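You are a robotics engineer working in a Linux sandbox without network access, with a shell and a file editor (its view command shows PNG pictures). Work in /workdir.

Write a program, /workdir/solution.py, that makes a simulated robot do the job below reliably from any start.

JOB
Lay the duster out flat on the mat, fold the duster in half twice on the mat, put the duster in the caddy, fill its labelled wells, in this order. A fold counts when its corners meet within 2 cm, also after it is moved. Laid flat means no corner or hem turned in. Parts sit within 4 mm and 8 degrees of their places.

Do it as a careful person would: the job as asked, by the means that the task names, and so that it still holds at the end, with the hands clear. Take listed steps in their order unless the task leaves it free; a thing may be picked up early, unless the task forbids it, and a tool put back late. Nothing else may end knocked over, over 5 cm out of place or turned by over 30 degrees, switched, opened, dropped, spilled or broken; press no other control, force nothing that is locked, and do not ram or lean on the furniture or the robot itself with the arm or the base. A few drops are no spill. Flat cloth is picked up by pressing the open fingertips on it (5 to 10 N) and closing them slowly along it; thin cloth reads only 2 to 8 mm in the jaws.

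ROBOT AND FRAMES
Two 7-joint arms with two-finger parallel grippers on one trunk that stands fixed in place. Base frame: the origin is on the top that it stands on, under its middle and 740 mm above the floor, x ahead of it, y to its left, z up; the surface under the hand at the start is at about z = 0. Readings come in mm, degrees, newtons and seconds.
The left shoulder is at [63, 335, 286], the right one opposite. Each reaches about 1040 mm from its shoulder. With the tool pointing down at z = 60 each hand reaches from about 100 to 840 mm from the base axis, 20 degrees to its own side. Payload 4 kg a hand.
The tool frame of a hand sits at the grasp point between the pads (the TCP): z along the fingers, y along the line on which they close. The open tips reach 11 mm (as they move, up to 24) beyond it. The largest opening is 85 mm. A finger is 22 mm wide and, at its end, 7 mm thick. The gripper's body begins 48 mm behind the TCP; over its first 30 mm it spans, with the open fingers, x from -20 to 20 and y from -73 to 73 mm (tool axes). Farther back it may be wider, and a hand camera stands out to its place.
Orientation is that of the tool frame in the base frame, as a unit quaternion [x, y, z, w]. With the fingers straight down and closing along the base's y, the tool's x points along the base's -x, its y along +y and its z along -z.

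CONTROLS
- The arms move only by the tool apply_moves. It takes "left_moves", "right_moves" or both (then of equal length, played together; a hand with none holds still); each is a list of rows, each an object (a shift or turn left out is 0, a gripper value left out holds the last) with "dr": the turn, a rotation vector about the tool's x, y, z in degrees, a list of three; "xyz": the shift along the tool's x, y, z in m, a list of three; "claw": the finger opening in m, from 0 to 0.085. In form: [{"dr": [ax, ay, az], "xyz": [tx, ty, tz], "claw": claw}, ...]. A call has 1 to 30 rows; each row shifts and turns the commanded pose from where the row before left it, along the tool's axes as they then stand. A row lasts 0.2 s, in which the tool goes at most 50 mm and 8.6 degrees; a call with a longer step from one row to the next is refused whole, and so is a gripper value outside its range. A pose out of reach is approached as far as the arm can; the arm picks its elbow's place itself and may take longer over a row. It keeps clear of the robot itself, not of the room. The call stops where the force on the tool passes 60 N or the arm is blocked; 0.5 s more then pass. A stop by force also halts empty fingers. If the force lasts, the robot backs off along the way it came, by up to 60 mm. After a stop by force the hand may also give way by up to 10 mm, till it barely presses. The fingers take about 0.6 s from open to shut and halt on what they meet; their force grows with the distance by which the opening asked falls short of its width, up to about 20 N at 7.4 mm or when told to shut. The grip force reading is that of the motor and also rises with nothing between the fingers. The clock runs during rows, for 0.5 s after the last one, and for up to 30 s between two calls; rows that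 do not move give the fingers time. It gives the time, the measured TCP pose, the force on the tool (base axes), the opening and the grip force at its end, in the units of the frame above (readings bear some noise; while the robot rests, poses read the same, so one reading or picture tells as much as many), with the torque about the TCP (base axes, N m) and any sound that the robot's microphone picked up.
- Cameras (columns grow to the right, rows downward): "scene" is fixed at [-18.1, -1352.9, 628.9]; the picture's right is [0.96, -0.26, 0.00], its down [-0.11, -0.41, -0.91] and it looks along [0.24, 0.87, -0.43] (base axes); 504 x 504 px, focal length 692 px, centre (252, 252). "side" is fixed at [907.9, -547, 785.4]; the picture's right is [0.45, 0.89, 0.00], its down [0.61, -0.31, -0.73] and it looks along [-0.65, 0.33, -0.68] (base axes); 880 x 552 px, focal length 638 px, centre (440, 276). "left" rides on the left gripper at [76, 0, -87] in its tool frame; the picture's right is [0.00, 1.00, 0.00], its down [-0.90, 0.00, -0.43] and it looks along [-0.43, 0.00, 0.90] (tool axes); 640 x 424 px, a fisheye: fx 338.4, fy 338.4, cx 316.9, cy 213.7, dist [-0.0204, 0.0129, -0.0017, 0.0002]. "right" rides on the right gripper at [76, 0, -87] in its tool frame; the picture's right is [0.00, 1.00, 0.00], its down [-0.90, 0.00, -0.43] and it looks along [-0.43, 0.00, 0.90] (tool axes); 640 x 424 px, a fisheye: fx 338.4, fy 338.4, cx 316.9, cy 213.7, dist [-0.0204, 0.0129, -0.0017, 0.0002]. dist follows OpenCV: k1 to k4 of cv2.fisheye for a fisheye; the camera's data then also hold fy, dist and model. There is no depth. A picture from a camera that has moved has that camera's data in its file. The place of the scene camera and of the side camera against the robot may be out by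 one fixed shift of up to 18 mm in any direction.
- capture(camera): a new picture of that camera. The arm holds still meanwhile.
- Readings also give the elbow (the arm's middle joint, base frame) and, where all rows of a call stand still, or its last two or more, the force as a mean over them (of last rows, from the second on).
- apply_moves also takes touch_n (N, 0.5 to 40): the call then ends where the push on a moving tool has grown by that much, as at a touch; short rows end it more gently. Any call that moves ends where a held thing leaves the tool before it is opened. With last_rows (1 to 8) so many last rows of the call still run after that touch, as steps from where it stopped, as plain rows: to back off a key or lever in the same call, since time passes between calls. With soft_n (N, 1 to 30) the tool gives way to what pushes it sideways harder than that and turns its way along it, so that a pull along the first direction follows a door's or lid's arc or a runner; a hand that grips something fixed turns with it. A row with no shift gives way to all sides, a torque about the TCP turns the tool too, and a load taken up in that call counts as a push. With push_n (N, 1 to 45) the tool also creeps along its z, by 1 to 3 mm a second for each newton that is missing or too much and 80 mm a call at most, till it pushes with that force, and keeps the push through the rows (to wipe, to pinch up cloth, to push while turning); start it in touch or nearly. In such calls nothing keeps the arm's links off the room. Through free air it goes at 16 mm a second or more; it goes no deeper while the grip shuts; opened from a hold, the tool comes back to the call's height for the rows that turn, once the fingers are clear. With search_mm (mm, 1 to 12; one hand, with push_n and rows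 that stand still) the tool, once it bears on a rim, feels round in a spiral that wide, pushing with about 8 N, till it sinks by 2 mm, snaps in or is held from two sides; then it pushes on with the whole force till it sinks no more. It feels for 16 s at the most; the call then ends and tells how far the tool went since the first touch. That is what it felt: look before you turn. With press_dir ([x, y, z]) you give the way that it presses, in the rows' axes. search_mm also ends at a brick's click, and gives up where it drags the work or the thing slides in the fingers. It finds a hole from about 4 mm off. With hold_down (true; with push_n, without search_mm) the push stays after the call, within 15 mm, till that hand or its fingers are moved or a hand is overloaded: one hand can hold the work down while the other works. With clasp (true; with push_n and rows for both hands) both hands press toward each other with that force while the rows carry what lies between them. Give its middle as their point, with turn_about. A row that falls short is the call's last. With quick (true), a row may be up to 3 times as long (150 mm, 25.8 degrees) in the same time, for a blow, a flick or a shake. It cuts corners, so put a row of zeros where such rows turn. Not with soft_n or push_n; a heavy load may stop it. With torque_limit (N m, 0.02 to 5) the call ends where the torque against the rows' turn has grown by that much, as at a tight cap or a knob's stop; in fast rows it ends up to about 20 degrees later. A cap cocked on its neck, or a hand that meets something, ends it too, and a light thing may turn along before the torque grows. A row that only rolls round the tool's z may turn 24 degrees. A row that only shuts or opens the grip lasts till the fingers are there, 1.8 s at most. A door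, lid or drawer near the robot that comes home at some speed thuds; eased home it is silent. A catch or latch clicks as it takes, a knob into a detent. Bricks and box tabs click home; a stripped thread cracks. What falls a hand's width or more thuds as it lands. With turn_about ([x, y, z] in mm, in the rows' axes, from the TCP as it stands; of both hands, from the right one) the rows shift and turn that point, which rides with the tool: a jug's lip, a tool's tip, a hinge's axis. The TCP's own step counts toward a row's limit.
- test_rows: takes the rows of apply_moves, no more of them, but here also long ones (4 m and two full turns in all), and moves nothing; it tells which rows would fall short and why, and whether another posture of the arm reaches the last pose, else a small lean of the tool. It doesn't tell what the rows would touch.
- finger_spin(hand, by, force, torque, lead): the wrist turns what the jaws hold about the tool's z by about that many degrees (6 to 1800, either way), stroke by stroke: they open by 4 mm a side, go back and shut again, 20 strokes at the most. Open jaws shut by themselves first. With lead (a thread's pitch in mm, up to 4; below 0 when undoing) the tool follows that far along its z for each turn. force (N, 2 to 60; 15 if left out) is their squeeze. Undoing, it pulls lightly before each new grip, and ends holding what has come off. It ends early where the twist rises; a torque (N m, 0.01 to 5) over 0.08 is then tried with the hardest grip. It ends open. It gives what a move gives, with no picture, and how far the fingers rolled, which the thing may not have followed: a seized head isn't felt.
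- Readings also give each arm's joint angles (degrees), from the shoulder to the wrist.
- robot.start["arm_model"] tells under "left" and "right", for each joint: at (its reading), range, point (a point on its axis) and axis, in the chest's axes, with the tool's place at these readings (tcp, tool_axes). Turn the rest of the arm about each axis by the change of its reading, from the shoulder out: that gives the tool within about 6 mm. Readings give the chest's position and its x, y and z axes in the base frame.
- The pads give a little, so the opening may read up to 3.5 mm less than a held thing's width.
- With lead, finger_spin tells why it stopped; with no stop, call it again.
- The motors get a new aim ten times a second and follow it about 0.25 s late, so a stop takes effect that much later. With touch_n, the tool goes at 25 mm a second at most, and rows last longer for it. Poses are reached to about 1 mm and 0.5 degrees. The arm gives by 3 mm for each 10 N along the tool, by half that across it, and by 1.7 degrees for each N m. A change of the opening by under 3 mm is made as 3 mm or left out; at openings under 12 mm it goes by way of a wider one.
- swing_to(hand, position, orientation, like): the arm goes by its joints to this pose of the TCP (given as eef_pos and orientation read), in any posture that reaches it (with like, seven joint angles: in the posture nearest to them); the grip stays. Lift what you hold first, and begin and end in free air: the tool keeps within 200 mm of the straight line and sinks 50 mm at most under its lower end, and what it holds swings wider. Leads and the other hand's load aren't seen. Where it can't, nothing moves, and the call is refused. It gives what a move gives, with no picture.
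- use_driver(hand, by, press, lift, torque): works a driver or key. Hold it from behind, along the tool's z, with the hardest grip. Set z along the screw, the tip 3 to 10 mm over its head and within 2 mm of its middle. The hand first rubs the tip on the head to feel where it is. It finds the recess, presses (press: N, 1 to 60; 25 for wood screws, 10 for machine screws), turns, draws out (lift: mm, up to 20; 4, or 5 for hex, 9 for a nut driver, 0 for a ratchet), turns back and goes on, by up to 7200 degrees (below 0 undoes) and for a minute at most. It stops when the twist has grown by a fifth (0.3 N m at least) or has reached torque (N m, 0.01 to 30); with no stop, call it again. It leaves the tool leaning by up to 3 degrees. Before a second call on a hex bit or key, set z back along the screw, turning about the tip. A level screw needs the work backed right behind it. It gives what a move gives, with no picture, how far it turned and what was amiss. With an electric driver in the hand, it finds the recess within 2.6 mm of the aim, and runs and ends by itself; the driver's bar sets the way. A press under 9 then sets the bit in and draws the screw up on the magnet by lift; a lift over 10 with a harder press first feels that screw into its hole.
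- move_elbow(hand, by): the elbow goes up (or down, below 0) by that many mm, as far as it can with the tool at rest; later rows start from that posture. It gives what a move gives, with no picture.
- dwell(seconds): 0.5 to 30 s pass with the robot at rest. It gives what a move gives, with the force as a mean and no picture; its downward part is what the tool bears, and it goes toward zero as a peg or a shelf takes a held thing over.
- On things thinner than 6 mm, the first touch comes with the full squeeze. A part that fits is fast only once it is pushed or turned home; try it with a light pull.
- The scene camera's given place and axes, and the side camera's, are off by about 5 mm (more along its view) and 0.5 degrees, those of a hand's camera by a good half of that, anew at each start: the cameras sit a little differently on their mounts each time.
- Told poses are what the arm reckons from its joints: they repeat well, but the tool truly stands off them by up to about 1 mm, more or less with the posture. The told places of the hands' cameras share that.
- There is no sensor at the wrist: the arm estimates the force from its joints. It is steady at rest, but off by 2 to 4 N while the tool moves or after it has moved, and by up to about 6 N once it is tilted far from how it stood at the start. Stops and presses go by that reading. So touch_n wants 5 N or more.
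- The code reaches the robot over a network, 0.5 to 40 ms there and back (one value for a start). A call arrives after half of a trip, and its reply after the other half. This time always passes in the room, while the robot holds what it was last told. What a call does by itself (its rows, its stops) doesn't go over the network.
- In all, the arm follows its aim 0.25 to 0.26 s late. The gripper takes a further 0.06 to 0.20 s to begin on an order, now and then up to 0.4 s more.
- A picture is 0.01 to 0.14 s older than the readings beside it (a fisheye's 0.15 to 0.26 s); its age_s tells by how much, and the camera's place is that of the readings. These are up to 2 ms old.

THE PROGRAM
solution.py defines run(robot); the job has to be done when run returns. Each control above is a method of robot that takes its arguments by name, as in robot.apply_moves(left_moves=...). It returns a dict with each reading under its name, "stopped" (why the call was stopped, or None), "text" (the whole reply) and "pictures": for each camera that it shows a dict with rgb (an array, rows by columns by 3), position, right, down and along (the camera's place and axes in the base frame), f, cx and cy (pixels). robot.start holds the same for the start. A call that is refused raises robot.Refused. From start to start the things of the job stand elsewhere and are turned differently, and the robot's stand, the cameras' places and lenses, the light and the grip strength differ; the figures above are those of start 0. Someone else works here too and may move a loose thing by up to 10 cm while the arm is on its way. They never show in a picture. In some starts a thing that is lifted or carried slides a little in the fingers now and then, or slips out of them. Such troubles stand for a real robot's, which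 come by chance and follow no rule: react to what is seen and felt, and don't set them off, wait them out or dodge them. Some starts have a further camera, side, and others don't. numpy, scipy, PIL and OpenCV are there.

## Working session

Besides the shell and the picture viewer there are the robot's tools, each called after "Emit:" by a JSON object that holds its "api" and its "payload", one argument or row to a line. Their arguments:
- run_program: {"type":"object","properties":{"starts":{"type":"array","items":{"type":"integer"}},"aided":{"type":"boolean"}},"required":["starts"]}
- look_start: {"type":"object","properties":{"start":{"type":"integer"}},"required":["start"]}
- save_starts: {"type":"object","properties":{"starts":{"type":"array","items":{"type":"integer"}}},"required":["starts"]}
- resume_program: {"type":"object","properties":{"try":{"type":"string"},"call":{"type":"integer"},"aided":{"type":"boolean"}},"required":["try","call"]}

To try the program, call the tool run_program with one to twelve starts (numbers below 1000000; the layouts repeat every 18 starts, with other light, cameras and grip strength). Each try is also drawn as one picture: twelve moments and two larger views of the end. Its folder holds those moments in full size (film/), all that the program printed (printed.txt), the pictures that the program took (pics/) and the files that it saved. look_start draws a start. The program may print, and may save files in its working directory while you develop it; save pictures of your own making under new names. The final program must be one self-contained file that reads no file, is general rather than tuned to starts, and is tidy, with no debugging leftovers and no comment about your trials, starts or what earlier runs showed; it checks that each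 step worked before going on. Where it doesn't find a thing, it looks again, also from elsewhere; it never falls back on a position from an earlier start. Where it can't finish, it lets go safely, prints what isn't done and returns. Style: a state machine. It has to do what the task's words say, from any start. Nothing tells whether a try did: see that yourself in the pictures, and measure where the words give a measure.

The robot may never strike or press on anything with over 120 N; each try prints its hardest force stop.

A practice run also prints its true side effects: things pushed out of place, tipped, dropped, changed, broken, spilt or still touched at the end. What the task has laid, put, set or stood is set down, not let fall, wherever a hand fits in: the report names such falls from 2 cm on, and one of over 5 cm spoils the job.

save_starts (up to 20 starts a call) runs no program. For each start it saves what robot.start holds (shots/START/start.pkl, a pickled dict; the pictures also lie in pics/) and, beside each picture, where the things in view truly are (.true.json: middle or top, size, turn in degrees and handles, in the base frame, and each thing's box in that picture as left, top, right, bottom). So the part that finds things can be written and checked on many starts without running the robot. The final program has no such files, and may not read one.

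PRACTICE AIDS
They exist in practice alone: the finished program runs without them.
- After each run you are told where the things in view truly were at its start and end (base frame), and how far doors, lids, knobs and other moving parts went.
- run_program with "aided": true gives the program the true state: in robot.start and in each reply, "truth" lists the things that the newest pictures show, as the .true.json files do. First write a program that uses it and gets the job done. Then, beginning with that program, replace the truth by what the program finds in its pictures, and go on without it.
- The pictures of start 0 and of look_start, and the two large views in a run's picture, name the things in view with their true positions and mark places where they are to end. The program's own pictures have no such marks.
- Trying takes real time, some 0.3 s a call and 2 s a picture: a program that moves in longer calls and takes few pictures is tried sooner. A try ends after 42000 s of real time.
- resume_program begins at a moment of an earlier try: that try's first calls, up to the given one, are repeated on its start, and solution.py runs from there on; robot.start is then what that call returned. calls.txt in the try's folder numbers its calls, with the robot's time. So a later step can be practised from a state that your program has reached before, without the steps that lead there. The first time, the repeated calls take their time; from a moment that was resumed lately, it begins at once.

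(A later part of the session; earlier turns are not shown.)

View /workdir/v/b.png

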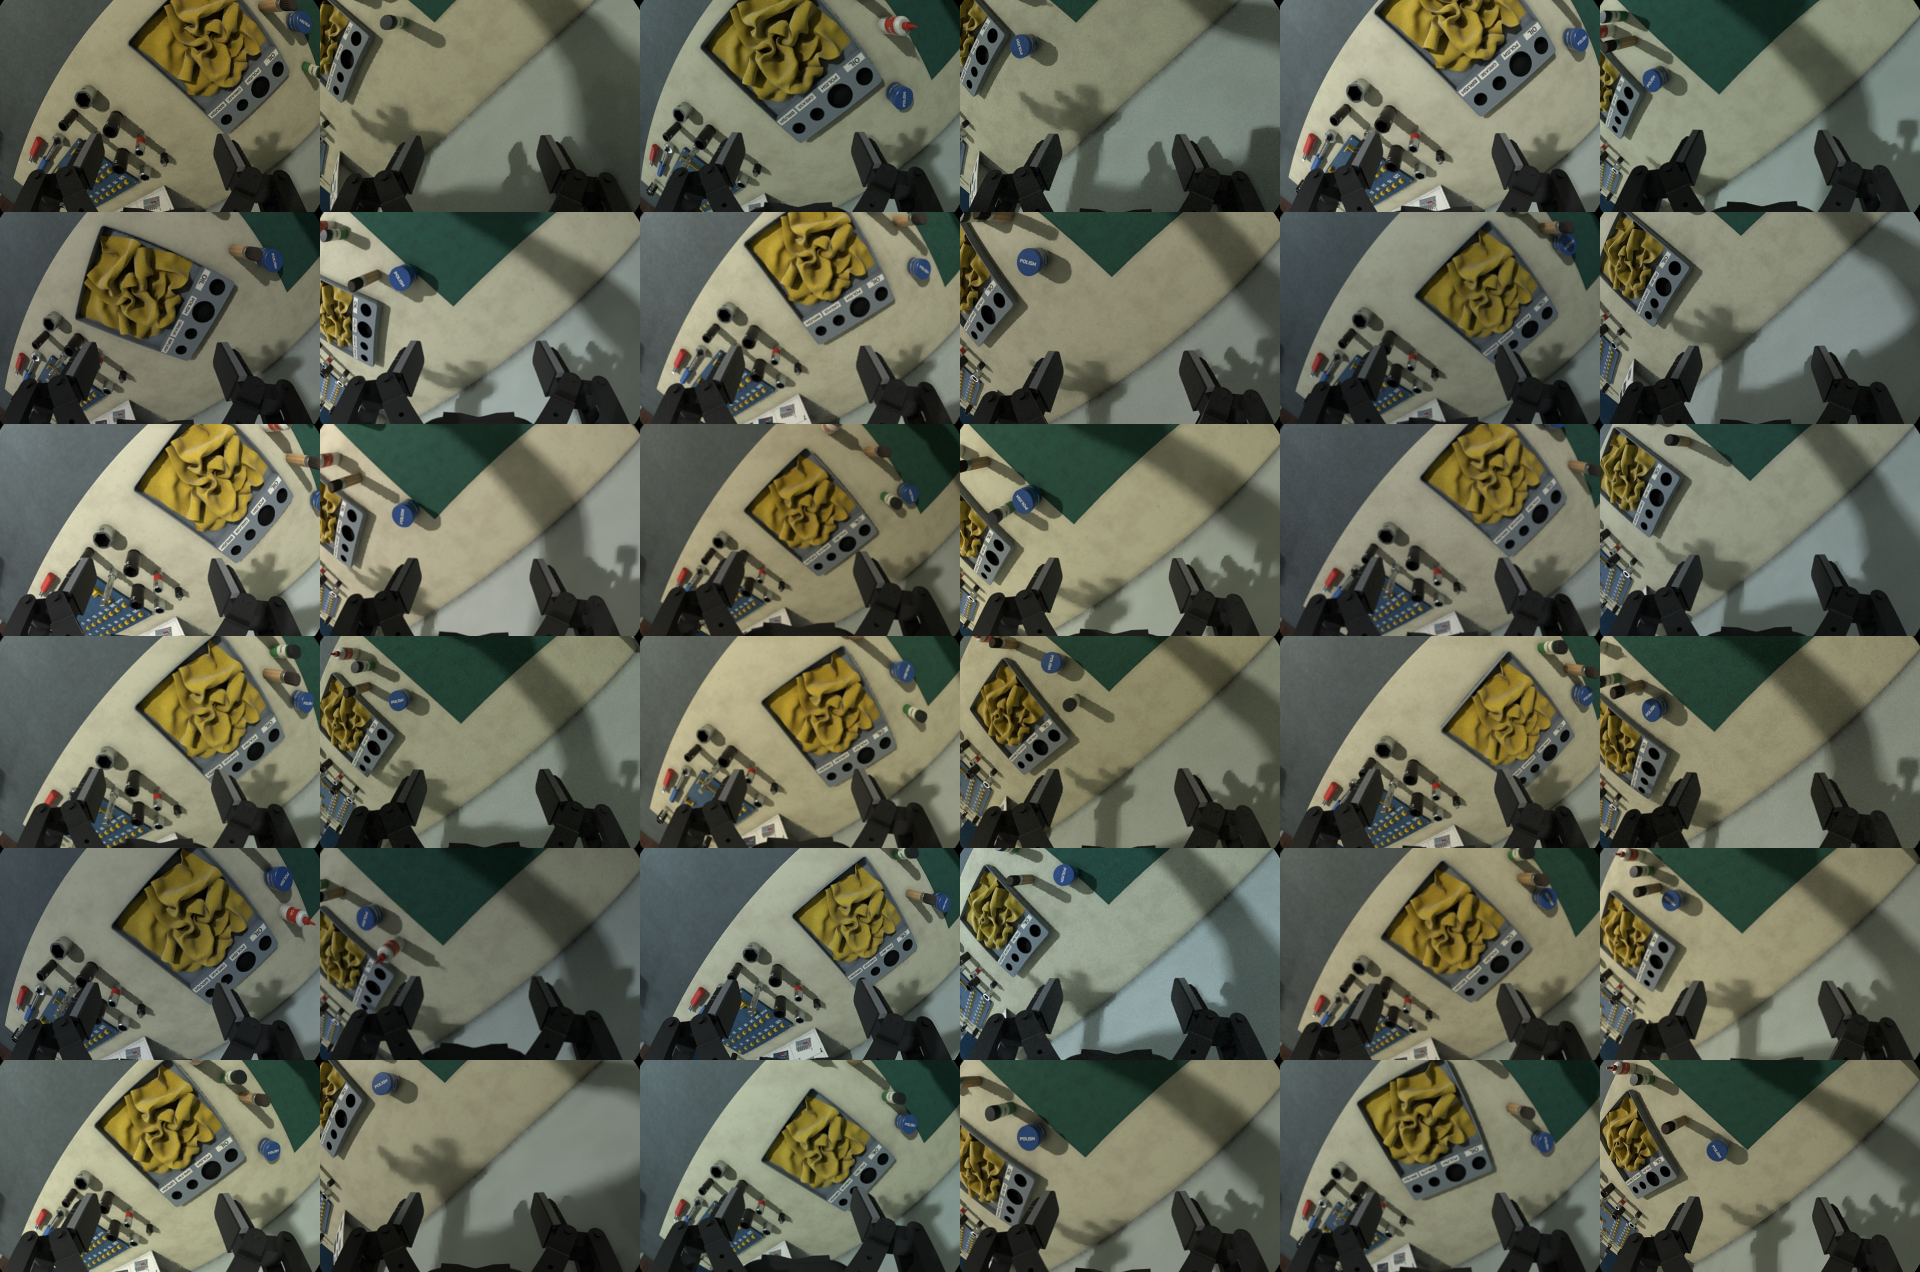

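```bash
cd /workdir; ls; cut -c1-220 lib1.py
```

```text
brief.sh
crop.py
e1.py
e10.py
e11.py
e12.py
e13.py
e14.py
e15.py
e16.py
e17.py
e18.py
e19.py
e2.py
e20.py
e21.py
e22.py
e23.py
e24.py
e25.py
e26.py
e27.py
e28.py
e29.py
e3.py
e30.py
e31.py
e32.py
e33.py
e34.py
e35.py
e36.py
e37.py
e38.py
e39.py
e4.py
e40.py
e41.py
e42.py
e43.py
e44.py
e45.py
e46.py
e47.py
e48.py
e49.py
e5.py
e50.py
e51.py
e52.py
e53.py
e54.py
e55.py
e56.py
e57.py
e58.py
e59.py
e6.py
e60.py
e7.py
e8.py
e9.py
k1.py
k2.py
kin.py
last.sh
lg.sh
lib0.py
lib1.py
log.txt
mont.py
orth.py
pics
runs
shots
solution.py
start0
summ.py
t1.py
v
vis.py
import math, time, pickle
import numpy as np, cv2
from scipy.spatial.transform import Rotation as Rot
_log=open('log.txt','w')
_print=print
def print(*a): _print(*a,file=_log,flush=True)
np.set_printoptions(precision=1,suppress=True,linewidth=200)
T=Rot.from_euler('z',-45,degrees=True); O=np.array([110.,-103,0])
def B(p): return O+T.apply(np.array(p,float))
def U(p): return T.inv().apply(np.array(p,float)-O)
def hv(a): return np.array([math.cos(math.radians(a)),math.sin(math.radians(a)),0.])
def hd(d): return math.degrees(math.atan2(d[1],d[0]))
Z=np.array([0,0,1.])
def ori(cam,lean=0.,toward=None):
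    toward=cam if toward is None else toward
    return Rot.from_rotvec(hv(toward+90)*math.radians(lean))*Rot.from_euler('z',cam+180,degrees=True)*Rot.from_quat([0,1,0,0])
def ext(g): return 11+math.sqrt(57.5**2-(g/2-5.5)**2)-44
def tcp(tip,R,g=0):
    a=R.apply(Z); return np.array(tip,float)-a*ext(g)+Z*11*abs(R.apply([1,0,0])[2])
class Kin:
    def __init__(s,m,chest):
        s.at=np.array(m['at']);s.rng=np.array(m['range']);s.pt=U(np.array(m['point'])+chest)
        s.ax=T.inv().apply(np.array(m['axis']));s.ax/=np.linalg.norm(s.ax,axis=1)[:,None]
        s.tcp=U(np.array(m['tcp'])+chest); s.R=(T.inv()*Rot.from_matrix(np.array(m['tool_axes']).T)).as_matrix()
        s.sg=np.sign(s.ax[0][2])
    def fk(s,q):
        R=np.eye(3);t=np.zeros(3);P=[];A=[]
        for i in range(7):
            p=R@s.pt[i]+t;a=R@s.ax[i];P.append(p);A.append(a)
            Ri=cv2.Rodrigues(a*math.radians(q[i]-s.at[i]))[0]
            R=Ri@R;t=Ri@(t-p)+p
        return R@s.tcp+t,R@s.R,np.array(P),np.array(A)
    def ik(s,p,R,q0,rest=0):
        q=np.array(q0,float);R=R.as_matrix()
        for it in range(60):
            t,Rt,P,A=s.fk(q)
            e=np.r_[p-t,300*cv2.Rodrigues(R@Rt.T)[0].ravel()]
            J=np.vstack([np.cross(A,t-P).T,300*A.T])
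            Ji=J.T@np.linalg.inv(J@J.T+100*np.eye(6))
            d=Ji@e
            z=np.zeros(7); z[2]=-math.radians(q[2]-rest)*.5
            d+=z-Ji@(J@z)
            d*=min(1,.4/np.abs(d).max())
            q=np.clip(q+np.degrees(d),s.rng[:,0],s.rng[:,1])
            if np.abs(d).max()<1e-3:break
        return q,np.linalg.norm(e)
    def solve(s,p,R,rest=0):
        h=hd(p-R.apply([0,0,310])-s.pt[0]); j7=(h-hd(R.apply([1,0,0]))+180)%360-180
        return s.ik(p,R,[s.sg*(h-45),20,0,100,0,60,-s.sg*j7],rest)
HANDS=('left','right')
class Bot:
    def __init__(s,robot):
        s.r=robot; s.last=robot.start
        m=robot.start.get('arm_model') or pickle.loads(MODEL)
        s.K={h:Kin(m[h],np.array(robot.start['chest position'])) for h in HANDS}
    def pose(s,h): return U(s.last[h+'_eef_pos']),T.inv()*Rot.from_quat(s.last[h+'_orientation'])
    def path(s,step=40,astep=8,pad=0,**kw):
        """each hand: list of (pos,R[,claw]) waypoints"""
        W={h:kw.pop(h) for h in HANDS if h in kw}
        cur={h:s.pose(h) for h in W}; rows={h:[] for h in W}
        for k in range(len(next(iter(W.values())))):
            n=1;tg={}
            for h in W:
                w=W[h][k];p0,R0=cur[h]
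                p=p0 if w[0] is None else np.array(w[0],float);R=R0 if w[1] is None else w[1]
                tg[h]=p,R,(w[2] if len(w)>2 else None)
                n=max(n,math.ceil(np.linalg.norm(p-p0)/step),math.ceil(np.degrees((R0.inv()*R).magnitude())/astep))
            for h,(p,R,c) in tg.items():
                p0,R0=cur[h];rv=(R0.inv()*R).as_rotvec()
                for i in range(n):
                    r={'xyz':((R0*Rot.from_rotvec(rv*i/n)).inv().apply((p-p0)/n)/1000).tolist(),'dr':np.degrees(rv/n).tolist()}
                    if c is not None:r['claw']=c/1000
                    rows[h].append(r)
                cur[h]=p,R
        for h in W: rows[h]+=[{}]*pad
        for i in range(0,len(rows[h]),30):
            s.call('apply_moves',W,**{h+'_moves':v[i:i+30] for h,v in rows.items()},**kw)
            if s.last['stopped']:
                if 'touch' in s.last['stopped']: break
                s.cap('side','right'); raise RuntimeError(s.last['stopped'])
        return s.last
    def go(s,**kw): return s.path(**{k:([v] if k in HANDS else v) for k,v in kw.items()})
    def call(s,name,hs,**kw):
        t=time.time(); s.last=getattr(s.r,name)(**kw); s.show(hs,time.time()-t); return s.last
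    def swing(s,h,p,R,rest=0):
        p=np.array(p,float);q,e=s.K[h].solve(p,R,rest)
        print('swing',h,q,round(e,1))
        return s.call('swing_to',[h],hand=h,position=B(p).tolist(),orientation=(T*R).as_quat().tolist(),like=q.tolist())
    def show(s,hs,dt=0):
        L=s.last
        for h in hs:
            print(f"t={L['clock']:.1f} rt={dt:.0f} {h[0]} {U(L[h+'_eef_pos'])} F={L[h+'_wrist_force']} gap={L[h+'_finger_gap']} g={L[h+'_grip_force']} J={np.round(L[h+'_joint angles']).astype(int)} elb={np.round(U(L[h+'_
    def cap(s,*cs):
        for c in cs: r=s.r.capture(camera=c)
        s.seen=r; return s.duster(r)
    def duster(s,r=None):
        t=thing(r or s.last,'duster')
        if t:
            print('   duster',U(t['centre']),'own',np.round(U(t['own_corners'])).astype(int).tolist(),'D',spread(t['own_corners']),'open',t['lies_open'],'top',t['top_z'],{k:v for k,v in t.items() if k not in('name','cent
            return U(t['own_corners'])
    def pinch(s,h,p,R,op=30,zs=4,push=7,steps=6,hover=45):
        s.go(**{h:(tcp(np.r_[p[:2],zs+hover],R,op),R,op)})
        s.go(**{h:(tcp(np.r_[p[:2],zs+4],R,op),R,op)})
        s.call('apply_moves',[h],**{h+'_moves':[{}]*3+[{'claw':op*(1-(i+1)/steps)/1000} for i in range(steps)]+[{}]*2},push_n=push,press_dir=R.inv().apply(-Z).tolist())
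        s.duster()
def thing(r,name):
    for t in r.get('truth') or []:
        if name in t['name'] and 'centre' in t: return t
MODEL=b'\x80\x04\x95\xad\x06\x00\x00\x00\x00\x00\x00}\x94(\x8c\x04left\x94}\x94(\x8c\x02at\x94]\x94(G@G\xe7\xae\x14z\xe1HG@CC\xd7\n=p\xa4G@\x02Q\xeb\x85\x1e\xb8RG@N\xc0\x00\x00\x00\x00\x00G\xbf\xf6\xe1G\xae\x14z\xe1G@T\x
def pair(m,a,S): return np.array(m,float)-hv(a)*S/2,np.array(m,float)+hv(a)*S/2
def slide(b,push,n,**hs):
    rows={}
    for h,d in hs.items():
        R=b.pose(h)[1]; rows[h+'_moves']=[{}]*3+[{'xyz':(R.inv().apply(np.array(d,float))/n/1000).tolist()}]*n
    kw={}
    if len(hs)==1: kw['press_dir']=R.inv().apply(-Z).tolist()
    b.call('apply_moves',list(hs),push_n=push,**rows,**kw); b.duster()
def top(b):
    b.go(right=([330,60,250],ori(45,10)))
    b.go(left=([60,60,380],ori(0,-12),85))
    b.cap('left')
def loc(b,h,d): return (b.pose(h)[1].inv().apply(np.array(d,float))/1000).tolist()
def tipgrip(b,h,c,out,R,op=30,inset=27,push=6,zs=2,steps=5,follow=1.):
    """corner c, outward heading; the inner finger stays put"""
    p=np.r_[c[:2],0]-hv(out)*(inset-op/2)
    b.path(**{h:[(tcp(p+Z*(zs+45),R,op),R,op),(tcp(p+Z*(zs+4),R,op),R,op)]})
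    d=loc(b,h,-hv(out)*op/2/steps*follow)
    b.call('apply_moves',[h],**{h+'_moves':[{}]*3+[{'claw':op*(1-(i+1)/steps)/1000,'xyz':d} for i in range(steps)]+[{}]*2},push_n=push,press_dir=R.inv().apply(-Z).tolist())
    b.duster()
def laydown(b,A,S,mid,fin):
    pass
def edgegrip(b,h,c,out,R,op=30,inset=27,push=6,zs=2,follow=1.):
    p=np.r_[c[:2],0]-hv(out)*(inset-op/2)
    b.path(**{h:[(tcp(p+Z*(zs+45),R,op),R,op),(tcp(p+Z*(zs+4),R,op),R,op)]})
    gs=list(np.arange(op-6,12.5,-6));rows=[{}]*3;g0=op
    for g in gs+[0]:
        if g==0: rows+=[{'claw':0.,'xyz':loc(b,h,-hv(out)*g0/2*follow)}]
        else: rows+=[{'claw':g/1000,'xyz':loc(b,h,-hv(out)*(g0-g)/2*follow)}]
        g0=g
    b.call('apply_moves',[h],**{h+'_moves':rows+[{}]*3},push_n=push,press_dir=R.inv().apply(-Z).tolist())
    b.duster()
def pinch2(b,h,p,R,op=30,push=7,zs=4,d=None,st=5):
    p=np.r_[p[:2],0]
    b.path(**{h:[(tcp(p+Z*(zs+45),R,op),R,op),(tcp(p+Z*(zs+4),R,op),R,op)]})
    rows=[{}]*3;g0=op
    for g in list(np.arange(op-st,11.9,-st))+[0]:
        rows+=[{'claw':g/1000}]
        if d is not None: rows[-1]['xyz']=loc(b,h,d*(g0-g)/2)
        g0=g
    b.call('apply_moves',[h],**{h+'_moves':rows+[{}]*4},push_n=push,press_dir=R.inv().apply(-Z).tolist())
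    b.duster()
def squeeze(b,hs,op,push=6,st=5):
    rows=[{}]*3+[{'claw':g/1000} for g in list(np.arange(op-st,11.9,-st))+[0]]+[{}]*3
    kw={'press_dir':b.pose(hs[0])[1].inv().apply(-Z).tolist()} if len(hs)==1 else {}
    b.call('apply_moves',hs,**{h+'_moves':rows for h in hs},push_n=push,**kw)
    return b.duster()
def WP(*ws,op=0,c=None): return [(tcp(w[:3],ori(*w[3:]),op),ori(*w[3:]),c) for w in ws]
def squeeze2(b,ins,op,push=7,st=6,lead=4,end=0,follow=1.):
    """ins: hand -> inward unit vector; inner finger static"""
    hs=list(ins);rows={h:[{}]*3 for h in hs};g0=op
    for k,g in enumerate(list(np.arange(op-st,max(end+2,11.9),-st))+[end]):
        for h in hs: rows[h].append({'claw':g/1000,'xyz':loc(b,h,ins[h]*((g0-g)/2*follow+(lead if k==0 else 0)))})
        g0=g
    kw={'press_dir':b.pose(hs[0])[1].inv().apply(-Z).tolist()} if len(hs)==1 else {}
    b.call('apply_moves',hs,**{h+'_moves':rows[h]+[{}]*3 for h in hs},push_n=push,**kw)
    return b.duster()
def ori2(cam,lean,roll,out): return Rot.from_rotvec(hv(out+90)*math.radians(roll))*ori(cam,lean)

def spread(c):
    c=np.array(c,float);d=c[:,None]-c[None];return int(round(np.linalg.norm(d[...,:2],axis=-1).max())),int(round(np.linalg.norm(d,axis=-1).max()))
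def gather(b,hs,op,mid=17,rise=3,push=6):
    rows=[{}]*3+[{'claw':g/1000} for g in np.linspace(op,mid,int((op-mid)/6)+1)[1:]]
    kw={'press_dir':b.pose(hs[0])[1].inv().apply(-Z).tolist()} if len(hs)==1 else {}
    b.call('apply_moves',hs,**{h+'_moves':rows for h in hs},push_n=push,**kw)
    b.go(**{h:(b.pose(h)[0]+Z*rise,None) for h in hs})
    b.go(**{h:(None,None,0) for h in hs},pad=2);b.duster()
def named(c):
    m=c.mean(0);return [c[np.argmax((c-m)@hv(a))]*[1,1,0] for a in(-135,-45,45,135)]
def fold1(b,off,c):
    A,Bc,C,D=named(c)
    l0=(A+D)/2;r0=(Bc+C)/2;a=hd(r0-l0);m=(l0+r0)/2+hv(a+90)*off
    l0,r0=pair(m,a,262)
    R=ori(a)
    b.go(left=(l0+[20,20,170],R,36),right=(r0+Z*150,R,36))
    b.path(left=[(tcp(l0+Z*6,R,36),R)],right=[(tcp(r0+Z*6,R,36),R)])
    rows=[{}]*3+[{'claw':g/1000} for g in(31,26,21,16,12,0)]+[{}]*2
    b.call('apply_moves',HANDS,left_moves=rows,right_moves=rows,push_n=6);b.duster()
    def W(*ws):
        o={'left':[],'right':[]}
        for u,v,z in ws:
            l,r=pair([u,v,z],0,258);o['left'].append((tcp(l,R),R));o['right'].append((tcp(r,R),R))
        return o
    b.path(**W((m[0]+5,m[1],100),(m[0]+8,m[1],195)),step=25);b.duster()
    b.path(**W((m[0]+8,35,190),(m[0]+5,75,135),(m[0]-3,150,65),(m[0]-8,205,12)),step=20);b.duster()
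    b.go(left=(None,None,40),right=(None,None,40),pad=1)
    b.go(left=(b.pose('left')[0]+[0,0,120],None,60),right=(b.pose('right')[0]+[0,0,120],None,60))
    return b.duster()
def fold2(b,u0,v0,op=54,S=128,mid=17,lean=0,push=6,zend=16,uend=205):
    def W(*ws,op=0,c=None):
        o={'left':[],'right':[]}
        for u,v,z,*l in ws:
            Q=Rot.from_rotvec(hv(90)*math.radians(l[0] if l else 0));RL=Q*ori(90,10);RR=Q*ori(90)
            l,r=pair([u,v,z],-90,S);o['left'].append((tcp(l,RL,op),RL,c));o['right'].append((tcp(r,RR,op),RR,c))
        return o
    b.go(left=([u0-20,250,170],ori(90,10),op),right=([u0+90,60,170],ori(90),op))
    b.path(**W((u0,v0,60),(u0,v0,9),op=op))
    gather(b,HANDS,op,mid,push=push)
    b.path(**W((u0,v0,100),(u0-10,v0,200),(uend-280,v0+10,200)),step=25);b.duster()
    b.path(**W((uend-240,v0+10,180),(uend-190,v0,150),(uend-125,v0,105),(uend-55,v0,50,lean/2),(uend,v0,zend,lean)),step=20);b.duster()
    b.go(left=(None,None,45),right=(None,None,45),pad=1);b.duster()
    b.go(left=(b.pose('left')[0]+[0,14,0]-b.pose('left')[1].apply(Z*80),None,60),right=(b.pose('right')[0]-b.pose('right')[1].apply(Z*80),None,60))
    return b.duster()
def low(tip,R,g):
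    """TCP such that the lower finger's lowest edge is at tip"""
    y=R.apply([0,1,0]);y=y if y[2]<0 else -y
    return np.array(tip,float)-R.apply(Z)*ext(g)-y*(g/2+7)
def lay2(b,u0,vl,vr,sg=-1,lean=30,uend=-10,zend=14,ll=10):
    def W(*ws):
        o={'left':[],'right':[]}
        for u,z,l in ws:
            Q=Rot.from_rotvec(hv(90)*math.radians(l*sg));RL=Q*ori(90,ll);RR=Q*ori(90)
            o['left'].append((tcp([u,vl,z],RL),RL));o['right'].append((tcp([u,vr,z],RR),RR))
        return o
    b.path(**W((u0,100,0),(u0,195,0)),step=25);b.duster()
    b.cap('side')
    b.path(**W(*[(uend-sg*d,z,l) for d,z,l in[(245,190,0),(195,160,0),(125,110,lean/3),(55,52,lean*2/3),(0,zend,lean)]]),step=20);b.duster()
    b.go(left=(None,None,36),right=(None,None,36),pad=1);b.duster()
    b.go(left=(b.pose('left')[0]+[0,5,20]-b.pose('left')[1].apply(Z*60),None,60),right=(b.pose('right')[0]+Z*20-b.pose('right')[1].apply(Z*60),None,60))
    return b.duster()
def roll(b,h,deg,c=None):
    n=math.ceil(abs(deg)/23.5);r={'dr':[0,0,deg/n]}
    if c is not None:r['claw']=c/1000
    b.call('apply_moves',[h],**{h+'_moves':[r]*n})
def thread(b,ur,vs,dz=0):
    RL=ori(0,20,180)
    b.path(left=[(tcp([ur-25,vs,80],RL),RL),(tcp([ur-2,vs,7],RL,40),RL)],step=35)
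    b.go(left=(None,None,0),pad=2);b.duster()
    RL=ori(0,32,180)
    b.go(left=(tcp([ur-30,vs-28,115],RL),RL),step=20);c=b.duster()
    k=c[:2].mean(0)*[1,1,0]
    R=ori(175,50,15)
    b.swing('right',[ur+100,vs-13,140],R)
    b.path(right=[([ur+40,vs-30,90],R,80),([ur-5,vs-43,55],R,80)],step=18);b.duster()
    b.go(right=(None,None,22),pad=1);b.duster()
    R=ori(135,50,0)
    b.go(right=([ur+8,vs-103,35],R),left=(tcp([ur-32,vs-20,145],RL),RL),step=12);b.duster()
    b.go(right=(None,None,0),pad=2);c=b.duster()
    p,R=b.pose('right');print('# in jaws',R.inv().apply(c[:2]-p))
    b.cap('right')
def over(b,vs=190,du=38,dv=18,lean=45,S=125):
    b.path(right=[([275,vs-115,60],ori(130,50,0)),([335,vs-145,80],ori(130,50,0))],left=[([255,vs,130],ori(0,25,180)),([322,vs-15,95],ori(0,25,180))],step=20);c=b.duster()
    b.swing('left',*b.pose('left'),rest=40)
    F=c[2:,0].mean()+15;V=c[2:,1].mean()-4;FL=F+180
    b.path(right=[([FL+70,V+20,125],ori(160,40,0)),([FL,V+25,135],ori(165,30,0))],left=[([FL+65,V+140,140],ori(-55,15,180)),([FL,V+135,150],ori(-120,10,170))],step=20);b.duster()
    assert not b.last['stopped']
    b.path(right=[([FL-50,V+22,115],ori(125,0,180)),([F+70,V+dv,65],ori(90,25,175))],left=[([FL-50,V+138,122],ori(-155,5,100)),([F+70,V+dv+S-5,70],ori(-165,5,90))],step=20);c=b.duster()
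    assert not b.last['stopped']
    b.cap('left','right')
    F=c[2:,0].mean();V=c[2:,1].mean()
    RR=ori(90,lean,172);RL=ori(-170,5,90)
    b.go(right=(tcp([F+du,V+dv,15],RR),RR),left=(tcp([F+32,V+dv+S,11],RL),RL),step=15);c=b.duster()
    p,R=b.pose('right');print('# in jaws',R.inv().apply(c[:2]-p))
    b.cap('side')
    b.go(right=(None,None,14),left=(None,None,30),pad=1);b.duster()
    b.go(right=(b.pose('right')[0]+[-45,3,12],None),left=(b.pose('left')[0]+[0,10,60],None),step=15);b.duster()
    b.go(right=(b.pose('right')[0]+[20,0,110],ori(90)),left=(b.pose('left')[0]+[-40,0,120],None));b.duster()
    b.go(right=([330,60,250],ori(45,10)))
    b.go(left=([130,150,280],ori(-165,12,0),85))
    b.cap('left','side')
def page(b,F,V,dv,du=38,lean=45,pics=1):
    FL=F+180;v=V+dv
    b.path(right=WP((FL+105,v,80,90,45,0),(FL+60,v,112,90,18,0),(FL,v,125,90,15,180)),step=20);c=b.duster()
    if pics:b.cap('side','right')
    F=c[2:,0].mean();FL=F+180
    b.path(right=WP((FL-65,v,100,90,38,178),(FL-115,v,55,90,lean,175)),step=20);c=b.duster()
    if pics:b.cap('side','right')
    F=c[2:,0].mean();v=c[2:,1].mean()+dv
    b.path(right=WP((F+du,v,15,90,lean,175)),step=15);c=b.duster()
    if pics:b.cap('right')
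    b.go(right=(None,None,20),pad=1);b.duster()
    b.go(right=(b.pose('right')[0]+[-40,3,18],None),step=15);b.duster()
    b.go(right=(b.pose('right')[0]+[20,0,110],ori(90)));b.duster()
    b.go(right=([140,90,280],ori(90,10,-90)))
    b.cap('right','side')
def oy(cam,lean,tw):
    return ori(90,lean,tw)*Rot.from_euler('z',90-cam,degrees=True)
def page(b,F,V,dv,du=42,lean=45,pics=1,yaw=25):
    FL=F+180;v=V+dv
    def W(*ws): return [(tcp(w[:3],oy(*w[3:])),oy(*w[3:])) for w in ws]
    b.path(right=W((FL+105,v,80,90+yaw/2,45,0),(FL+60,v,112,90+yaw,18,0),(FL,v,125,90+yaw,15,180)),step=20);c=b.duster()
    if pics:b.cap('side','right')
    F=c[2:,0].mean();FL=F+180
    b.path(right=W((FL-65,v,100,90+yaw,38,178),(FL-115,v,55,90+yaw*.6,lean,175)),step=20);c=b.duster()
    if pics:b.cap('side','right')
    F=c[2:,0].mean();v=c[2:,1].mean()+dv
    b.path(right=W((F+du,v,15,90,lean,175)),step=15);c=b.duster()
    if pics:b.cap('right')
    b.go(right=(None,None,20),pad=1);b.duster()
    b.go(right=(b.pose('right')[0]+[-40,3,18],None),step=15);b.duster()
    b.go(right=(b.pose('right')[0]+[20,0,110],ori(90)));b.duster()
    b.go(right=([120,70,230],ori(90,10,-90)))
    b.cap('right','side')
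def nosegrip(b,p,a,op=48,inset=32,lean=12,push=6):
    n=hv(a);R=ori(a+90,lean,a)
    q=np.r_[p[:2],0]-n*(inset-op/2)
    b.path(right=[(tcp(q+Z*70,R,op),R,op),(tcp(q+Z*14,R,op),R)])
    b.cap('right')
    squeeze2(b,{'right':-n},op,push=push,lead=0)
    b.cap('right')
def lowcarry(b,m,a,z=70):
    n=hv(a);e=hv(a+90);p=b.pose('right')[0]*[1,1,0]
    def at(s,z,l=0,t=0): q=m+n*s+e*t; return (q[0],q[1],z,a+90,l,a)
    q=p+[45,-30,0]
    b.path(right=WP((q[0],q[1],50,75,15,-15),at(-190,z,20,60),at(-130,z+10,25,5)),step=20);b.duster()
    b.cap('right','side')
    b.path(right=WP(at(-40,z+5,25),at(30,55,25),at(72,22,25)),step=20);b.duster()
    b.cap('right','side')
    b.go(right=(None,None,25),pad=1);b.duster()
    b.go(right=(b.pose('right')[0]+n*15+Z*80,None,40))
    b.go(right=(m+Z*230-e*40,ori(a+90,10,a-90)))
    b.cap('right','side')
def nf(c):
    o=np.argsort(-c[:,0]);return c[o[:2]],c[o[2:]]
NEAR=[1,2];FAR=[0,3]
def page(b,F,V,dv,du=42,lean=45,pics=1,yaw=25):
    FL=F+180;v=V+dv
    def W(*ws): return [(tcp(w[:3],oy(*w[3:])),oy(*w[3:])) for w in ws]
    b.path(right=W((FL+105,v,80,90+yaw/2,45,0),(FL+60,v,112,90+yaw,18,0),(FL,v,125,90+yaw,15,180)),step=20);c=b.duster()
    if pics:b.cap('side')
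    F=c[FAR,0].mean();FL=F+180
    b.path(right=W((FL-65,v,100,90+yaw,38,178),(FL-115,v,55,90+yaw*.6,lean,175)),step=20);c=b.duster()
    if pics:b.cap('side','right')
    F=c[FAR,0].mean();v=c[FAR,1].mean()+dv
    b.path(right=W((F+du,v,15,90,lean,175)),step=15);c=b.duster()
    if pics:b.cap('right')
    b.go(right=(None,None,20),pad=1);b.duster()
    b.go(right=(b.pose('right')[0]+[-40,3,18],None),step=15);b.duster()
    b.go(right=(b.pose('right')[0]+[20,0,110],ori(90)));b.duster()
    b.go(right=([120,70,230],ori(90,10,-90)))
    b.cap('right','side')
def thread(b,ur,vs):
    RL=ori(0,20,180)
    b.path(left=[(tcp([ur-25,vs,80],RL),RL),(tcp([ur-2,vs,7],RL,40),RL)],step=35)
    b.go(left=(None,None,0),pad=2);b.duster()
    RL=ori(0,32,180)
    b.go(left=(tcp([ur-30,vs-28,115],RL),RL),step=20);c=b.duster()
    R=ori(175,50,15)
    b.swing('right',[ur+100,vs-13,140],R)
    b.path(right=[([ur+40,vs-30,90],R,80),([ur-5,vs-43,55],R,80)],step=18);b.duster()
    b.go(right=(None,None,22),pad=1);b.duster()
    R=ori(145,50,5)
    b.go(right=([ur+7,vs-78,43],R),left=(tcp([ur-31,vs-25,125],RL),RL),step=12);b.duster()
    b.go(right=(None,None,0),pad=2);c=b.duster()
    p,R=b.pose('right');d=R.inv().apply(c[NEAR]-p);print('# in jaws',d)
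    return d
def page2(b,F,V,ws,dv=40,du=42,lean=45,pics=1):
    FL=F+180
    def W(*ws): return [(tcp(w[:3],oy(*w[3:])),oy(*w[3:])) for w in ws]
    for seg in ws:
        b.path(right=W(*[(FL+w[0],V+w[1],w[2],90+w[3],abs(w[4]),0 if w[4]>0 else 180) for w in seg]),step=20);c=b.duster()
        if pics:b.cap('side','right')
    F=c[FAR,0].mean();v=c[FAR,1].mean()+dv
    b.path(right=W((F+du,v,15,90,lean,175)),step=15);c=b.duster()
    b.go(right=(None,None,20),pad=1);b.duster()
    b.go(right=(b.pose('right')[0]+[-40,3,18],None),step=15);b.duster()
    b.go(right=(b.pose('right')[0]+[20,0,110],ori(90)));b.duster()
    b.go(right=([100,130,230],ori(90,10,-90)))
    b.cap('right','side')
def page3(b,dv=20,dl=150,pics=1):
    c=b.duster()
    def Wr(*ws):
        o=[]
        for u,v,z,y,l in ws:
            R=oy(90+y,abs(l),0 if l>0 else 180);o.append((tcp([FL+u,V+v,z],R),R))
        return o
    def Wl(*ws): return WP(*[(FL+u,V+v,z,0,l,t) for u,v,z,l,t in ws])
    F,V=c[FAR,0].mean(),c[FAR,1].mean();FL=F+180
    b.path(right=Wr((105,dv,75,10,45),(60,dv,105,25,18),(0,dv,120,35,-15)),left=Wl((105,dl-5,65,22,180),(68,dl-3,95,15,180),(15,dl-3,112,15,180)),step=20);c=b.duster()
    if pics:b.cap('side','right')
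    F,V=c[FAR,0].mean(),c[FAR,1].mean();FL=F+180
    b.path(right=Wr((-65,dv,98,25,-38),(-112,dv,55,12,-45)),left=Wl((-45,dl-3,95,20,180),(-92,dl-3,60,25,180)),step=20);c=b.duster()
    if pics:b.cap('side','right')
    F,V=c[FAR,0].mean(),c[FAR,1].mean();FL=F+180
    b.path(right=Wr((-138,dv,15,0,-45)),left=Wl((-125,dl,22,27,180)),step=15);c=b.duster()
    if pics:b.cap('side','right')
    b.go(left=(None,None,30),pad=1);b.duster()
    if pics:b.cap('right')
    b.path(left=[(b.pose('left')[0]+[-30,10,40],ori(0,10,180)),([-20,300,300],ori(0))]);c=b.duster()
    b.go(right=(None,None,20),pad=1);b.duster()
    b.go(right=(b.pose('right')[0]+[-40,3,18],None),step=15);b.duster()
    b.go(right=(b.pose('right')[0]+[20,0,110],ori(90)));b.duster()
    b.go(right=([100,130,230],ori(90,10,-90)))
    b.cap('right','side')
def _box(c,h,R=None,s=6):
    g=np.stack(np.meshgrid(*[np.linspace(-a,a,int(2*a/s)+2) for a in h]),-1).reshape(-1,3)
    g=g[(np.abs(np.abs(g)-h)<1e-6).any(1)]
    return (R.apply(g) if R is not None else g)+c
def _cyl(r,z0,z1):
    a,z=np.meshgrid(np.linspace(0,6.28,40),np.arange(z0,z1,6));return np.c_[r*np.cos(a).ravel(),r*np.sin(a).ravel(),z.ravel()]
def handpts(g=0):
    w=63+g/85*10
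    return np.vstack([_box([0,0,-8],[11,g/2+10,32]),_box([0,0,-45],[15,(w+g/2+10)/2,10]),_box([0,0,-78],[20,w,24]),_cyl(39,-170,-85),_cyl(45,-330,-170),_box([56,0,-195],[18,47,20]),_box([81,0,-97],[21,21,12],Rot.from_eul
def clearance(L,Rr,gl=0,gr=0,n=6):
    from scipy.spatial import cKDTree
    pl,pr=handpts(gl),handpts(gr);out=[]
    for k in range(len(L)-1):
        m=1e9
        for t in np.linspace(0,1,n):
            P=[]
            for W,pts in((L,pl),(Rr,pr)):
                (p0,R0),(p1,R1)=W[k][:2],W[k+1][:2]
                R=R0*Rot.from_rotvec((R0.inv()*R1).as_rotvec()*t);P.append(R.apply(pts)+np.array(p0)*(1-t)+np.array(p1)*t)
            m=min(m,cKDTree(P[0]).query(P[1])[0].min())
        out.append(round(m))
    return out
def oz(yaw,lu,lv=0):
    """camera toward +v, leaning lu toward +u and lv toward +v, rolled by yaw"""
    return Rot.from_rotvec(hv(180)*math.radians(lv))*ori(90,lu,0)*Rot.from_euler('z',-yaw,degrees=True)
def TW(FL,V,*ws): return [(tcp([FL+u,V+v,z],oz(*o)),oz(*o)) for u,v,z,*o in ws]
PR=[(135,0,45,5,50,0),(105,0,75,15,42,-5),(60,0,105,32,18,-10),(0,0,120,40,-15,-10),(-65,0,98,30,-38,-8),(-112,0,55,20,-45,-5),(-138,0,15,12,-45,0)]
PL=[(135,0,45,0,-10,0),(105,0,70,0,-12,0),(62,0,100,0,-10,0),(10,0,115,0,-5,0),(-55,0,95,0,-5,0),(-106,0,55,0,-5,0),(-138,0,15,0,-5,0)]
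def page4(b,dv=18,S=120,pics=1):
    c=b.duster()
    for i,j in((1,4),(4,6),(6,7)):
        F,V=c[FAR,0].mean(),c[FAR,1].mean()
        b.path(right=TW(F+180,V+dv,*PR[i:j]),left=TW(F+180,V+dv+S,*PL[i:j]),step=20);c=b.duster()
        if pics:b.cap('side','right')
    b.go(left=(None,None,24),right=(None,None,20),pad=1);b.duster()
    b.go(right=(b.pose('right')[0]+[-45,0,18],None),left=(b.pose('left')[0]+[-48,3,8],None),step=15);b.duster()
    b.go(right=(b.pose('right')[0]+[0,-20,50],None),left=(b.pose('left')[0]+[0,30,90],None));b.duster()
    b.go(right=([100,130,230],ori(90,10,-90)),left=([-60,300,330],ori(30)))
    b.cap('right','side')
def look(b,h,p,z,cam,tilt=0):
    """camera z above p, looking straight down"""
    R=ori(cam,25-tilt,cam+180)
    return np.r_[p[:2],z]-R.apply([76,0,-87]),R
```

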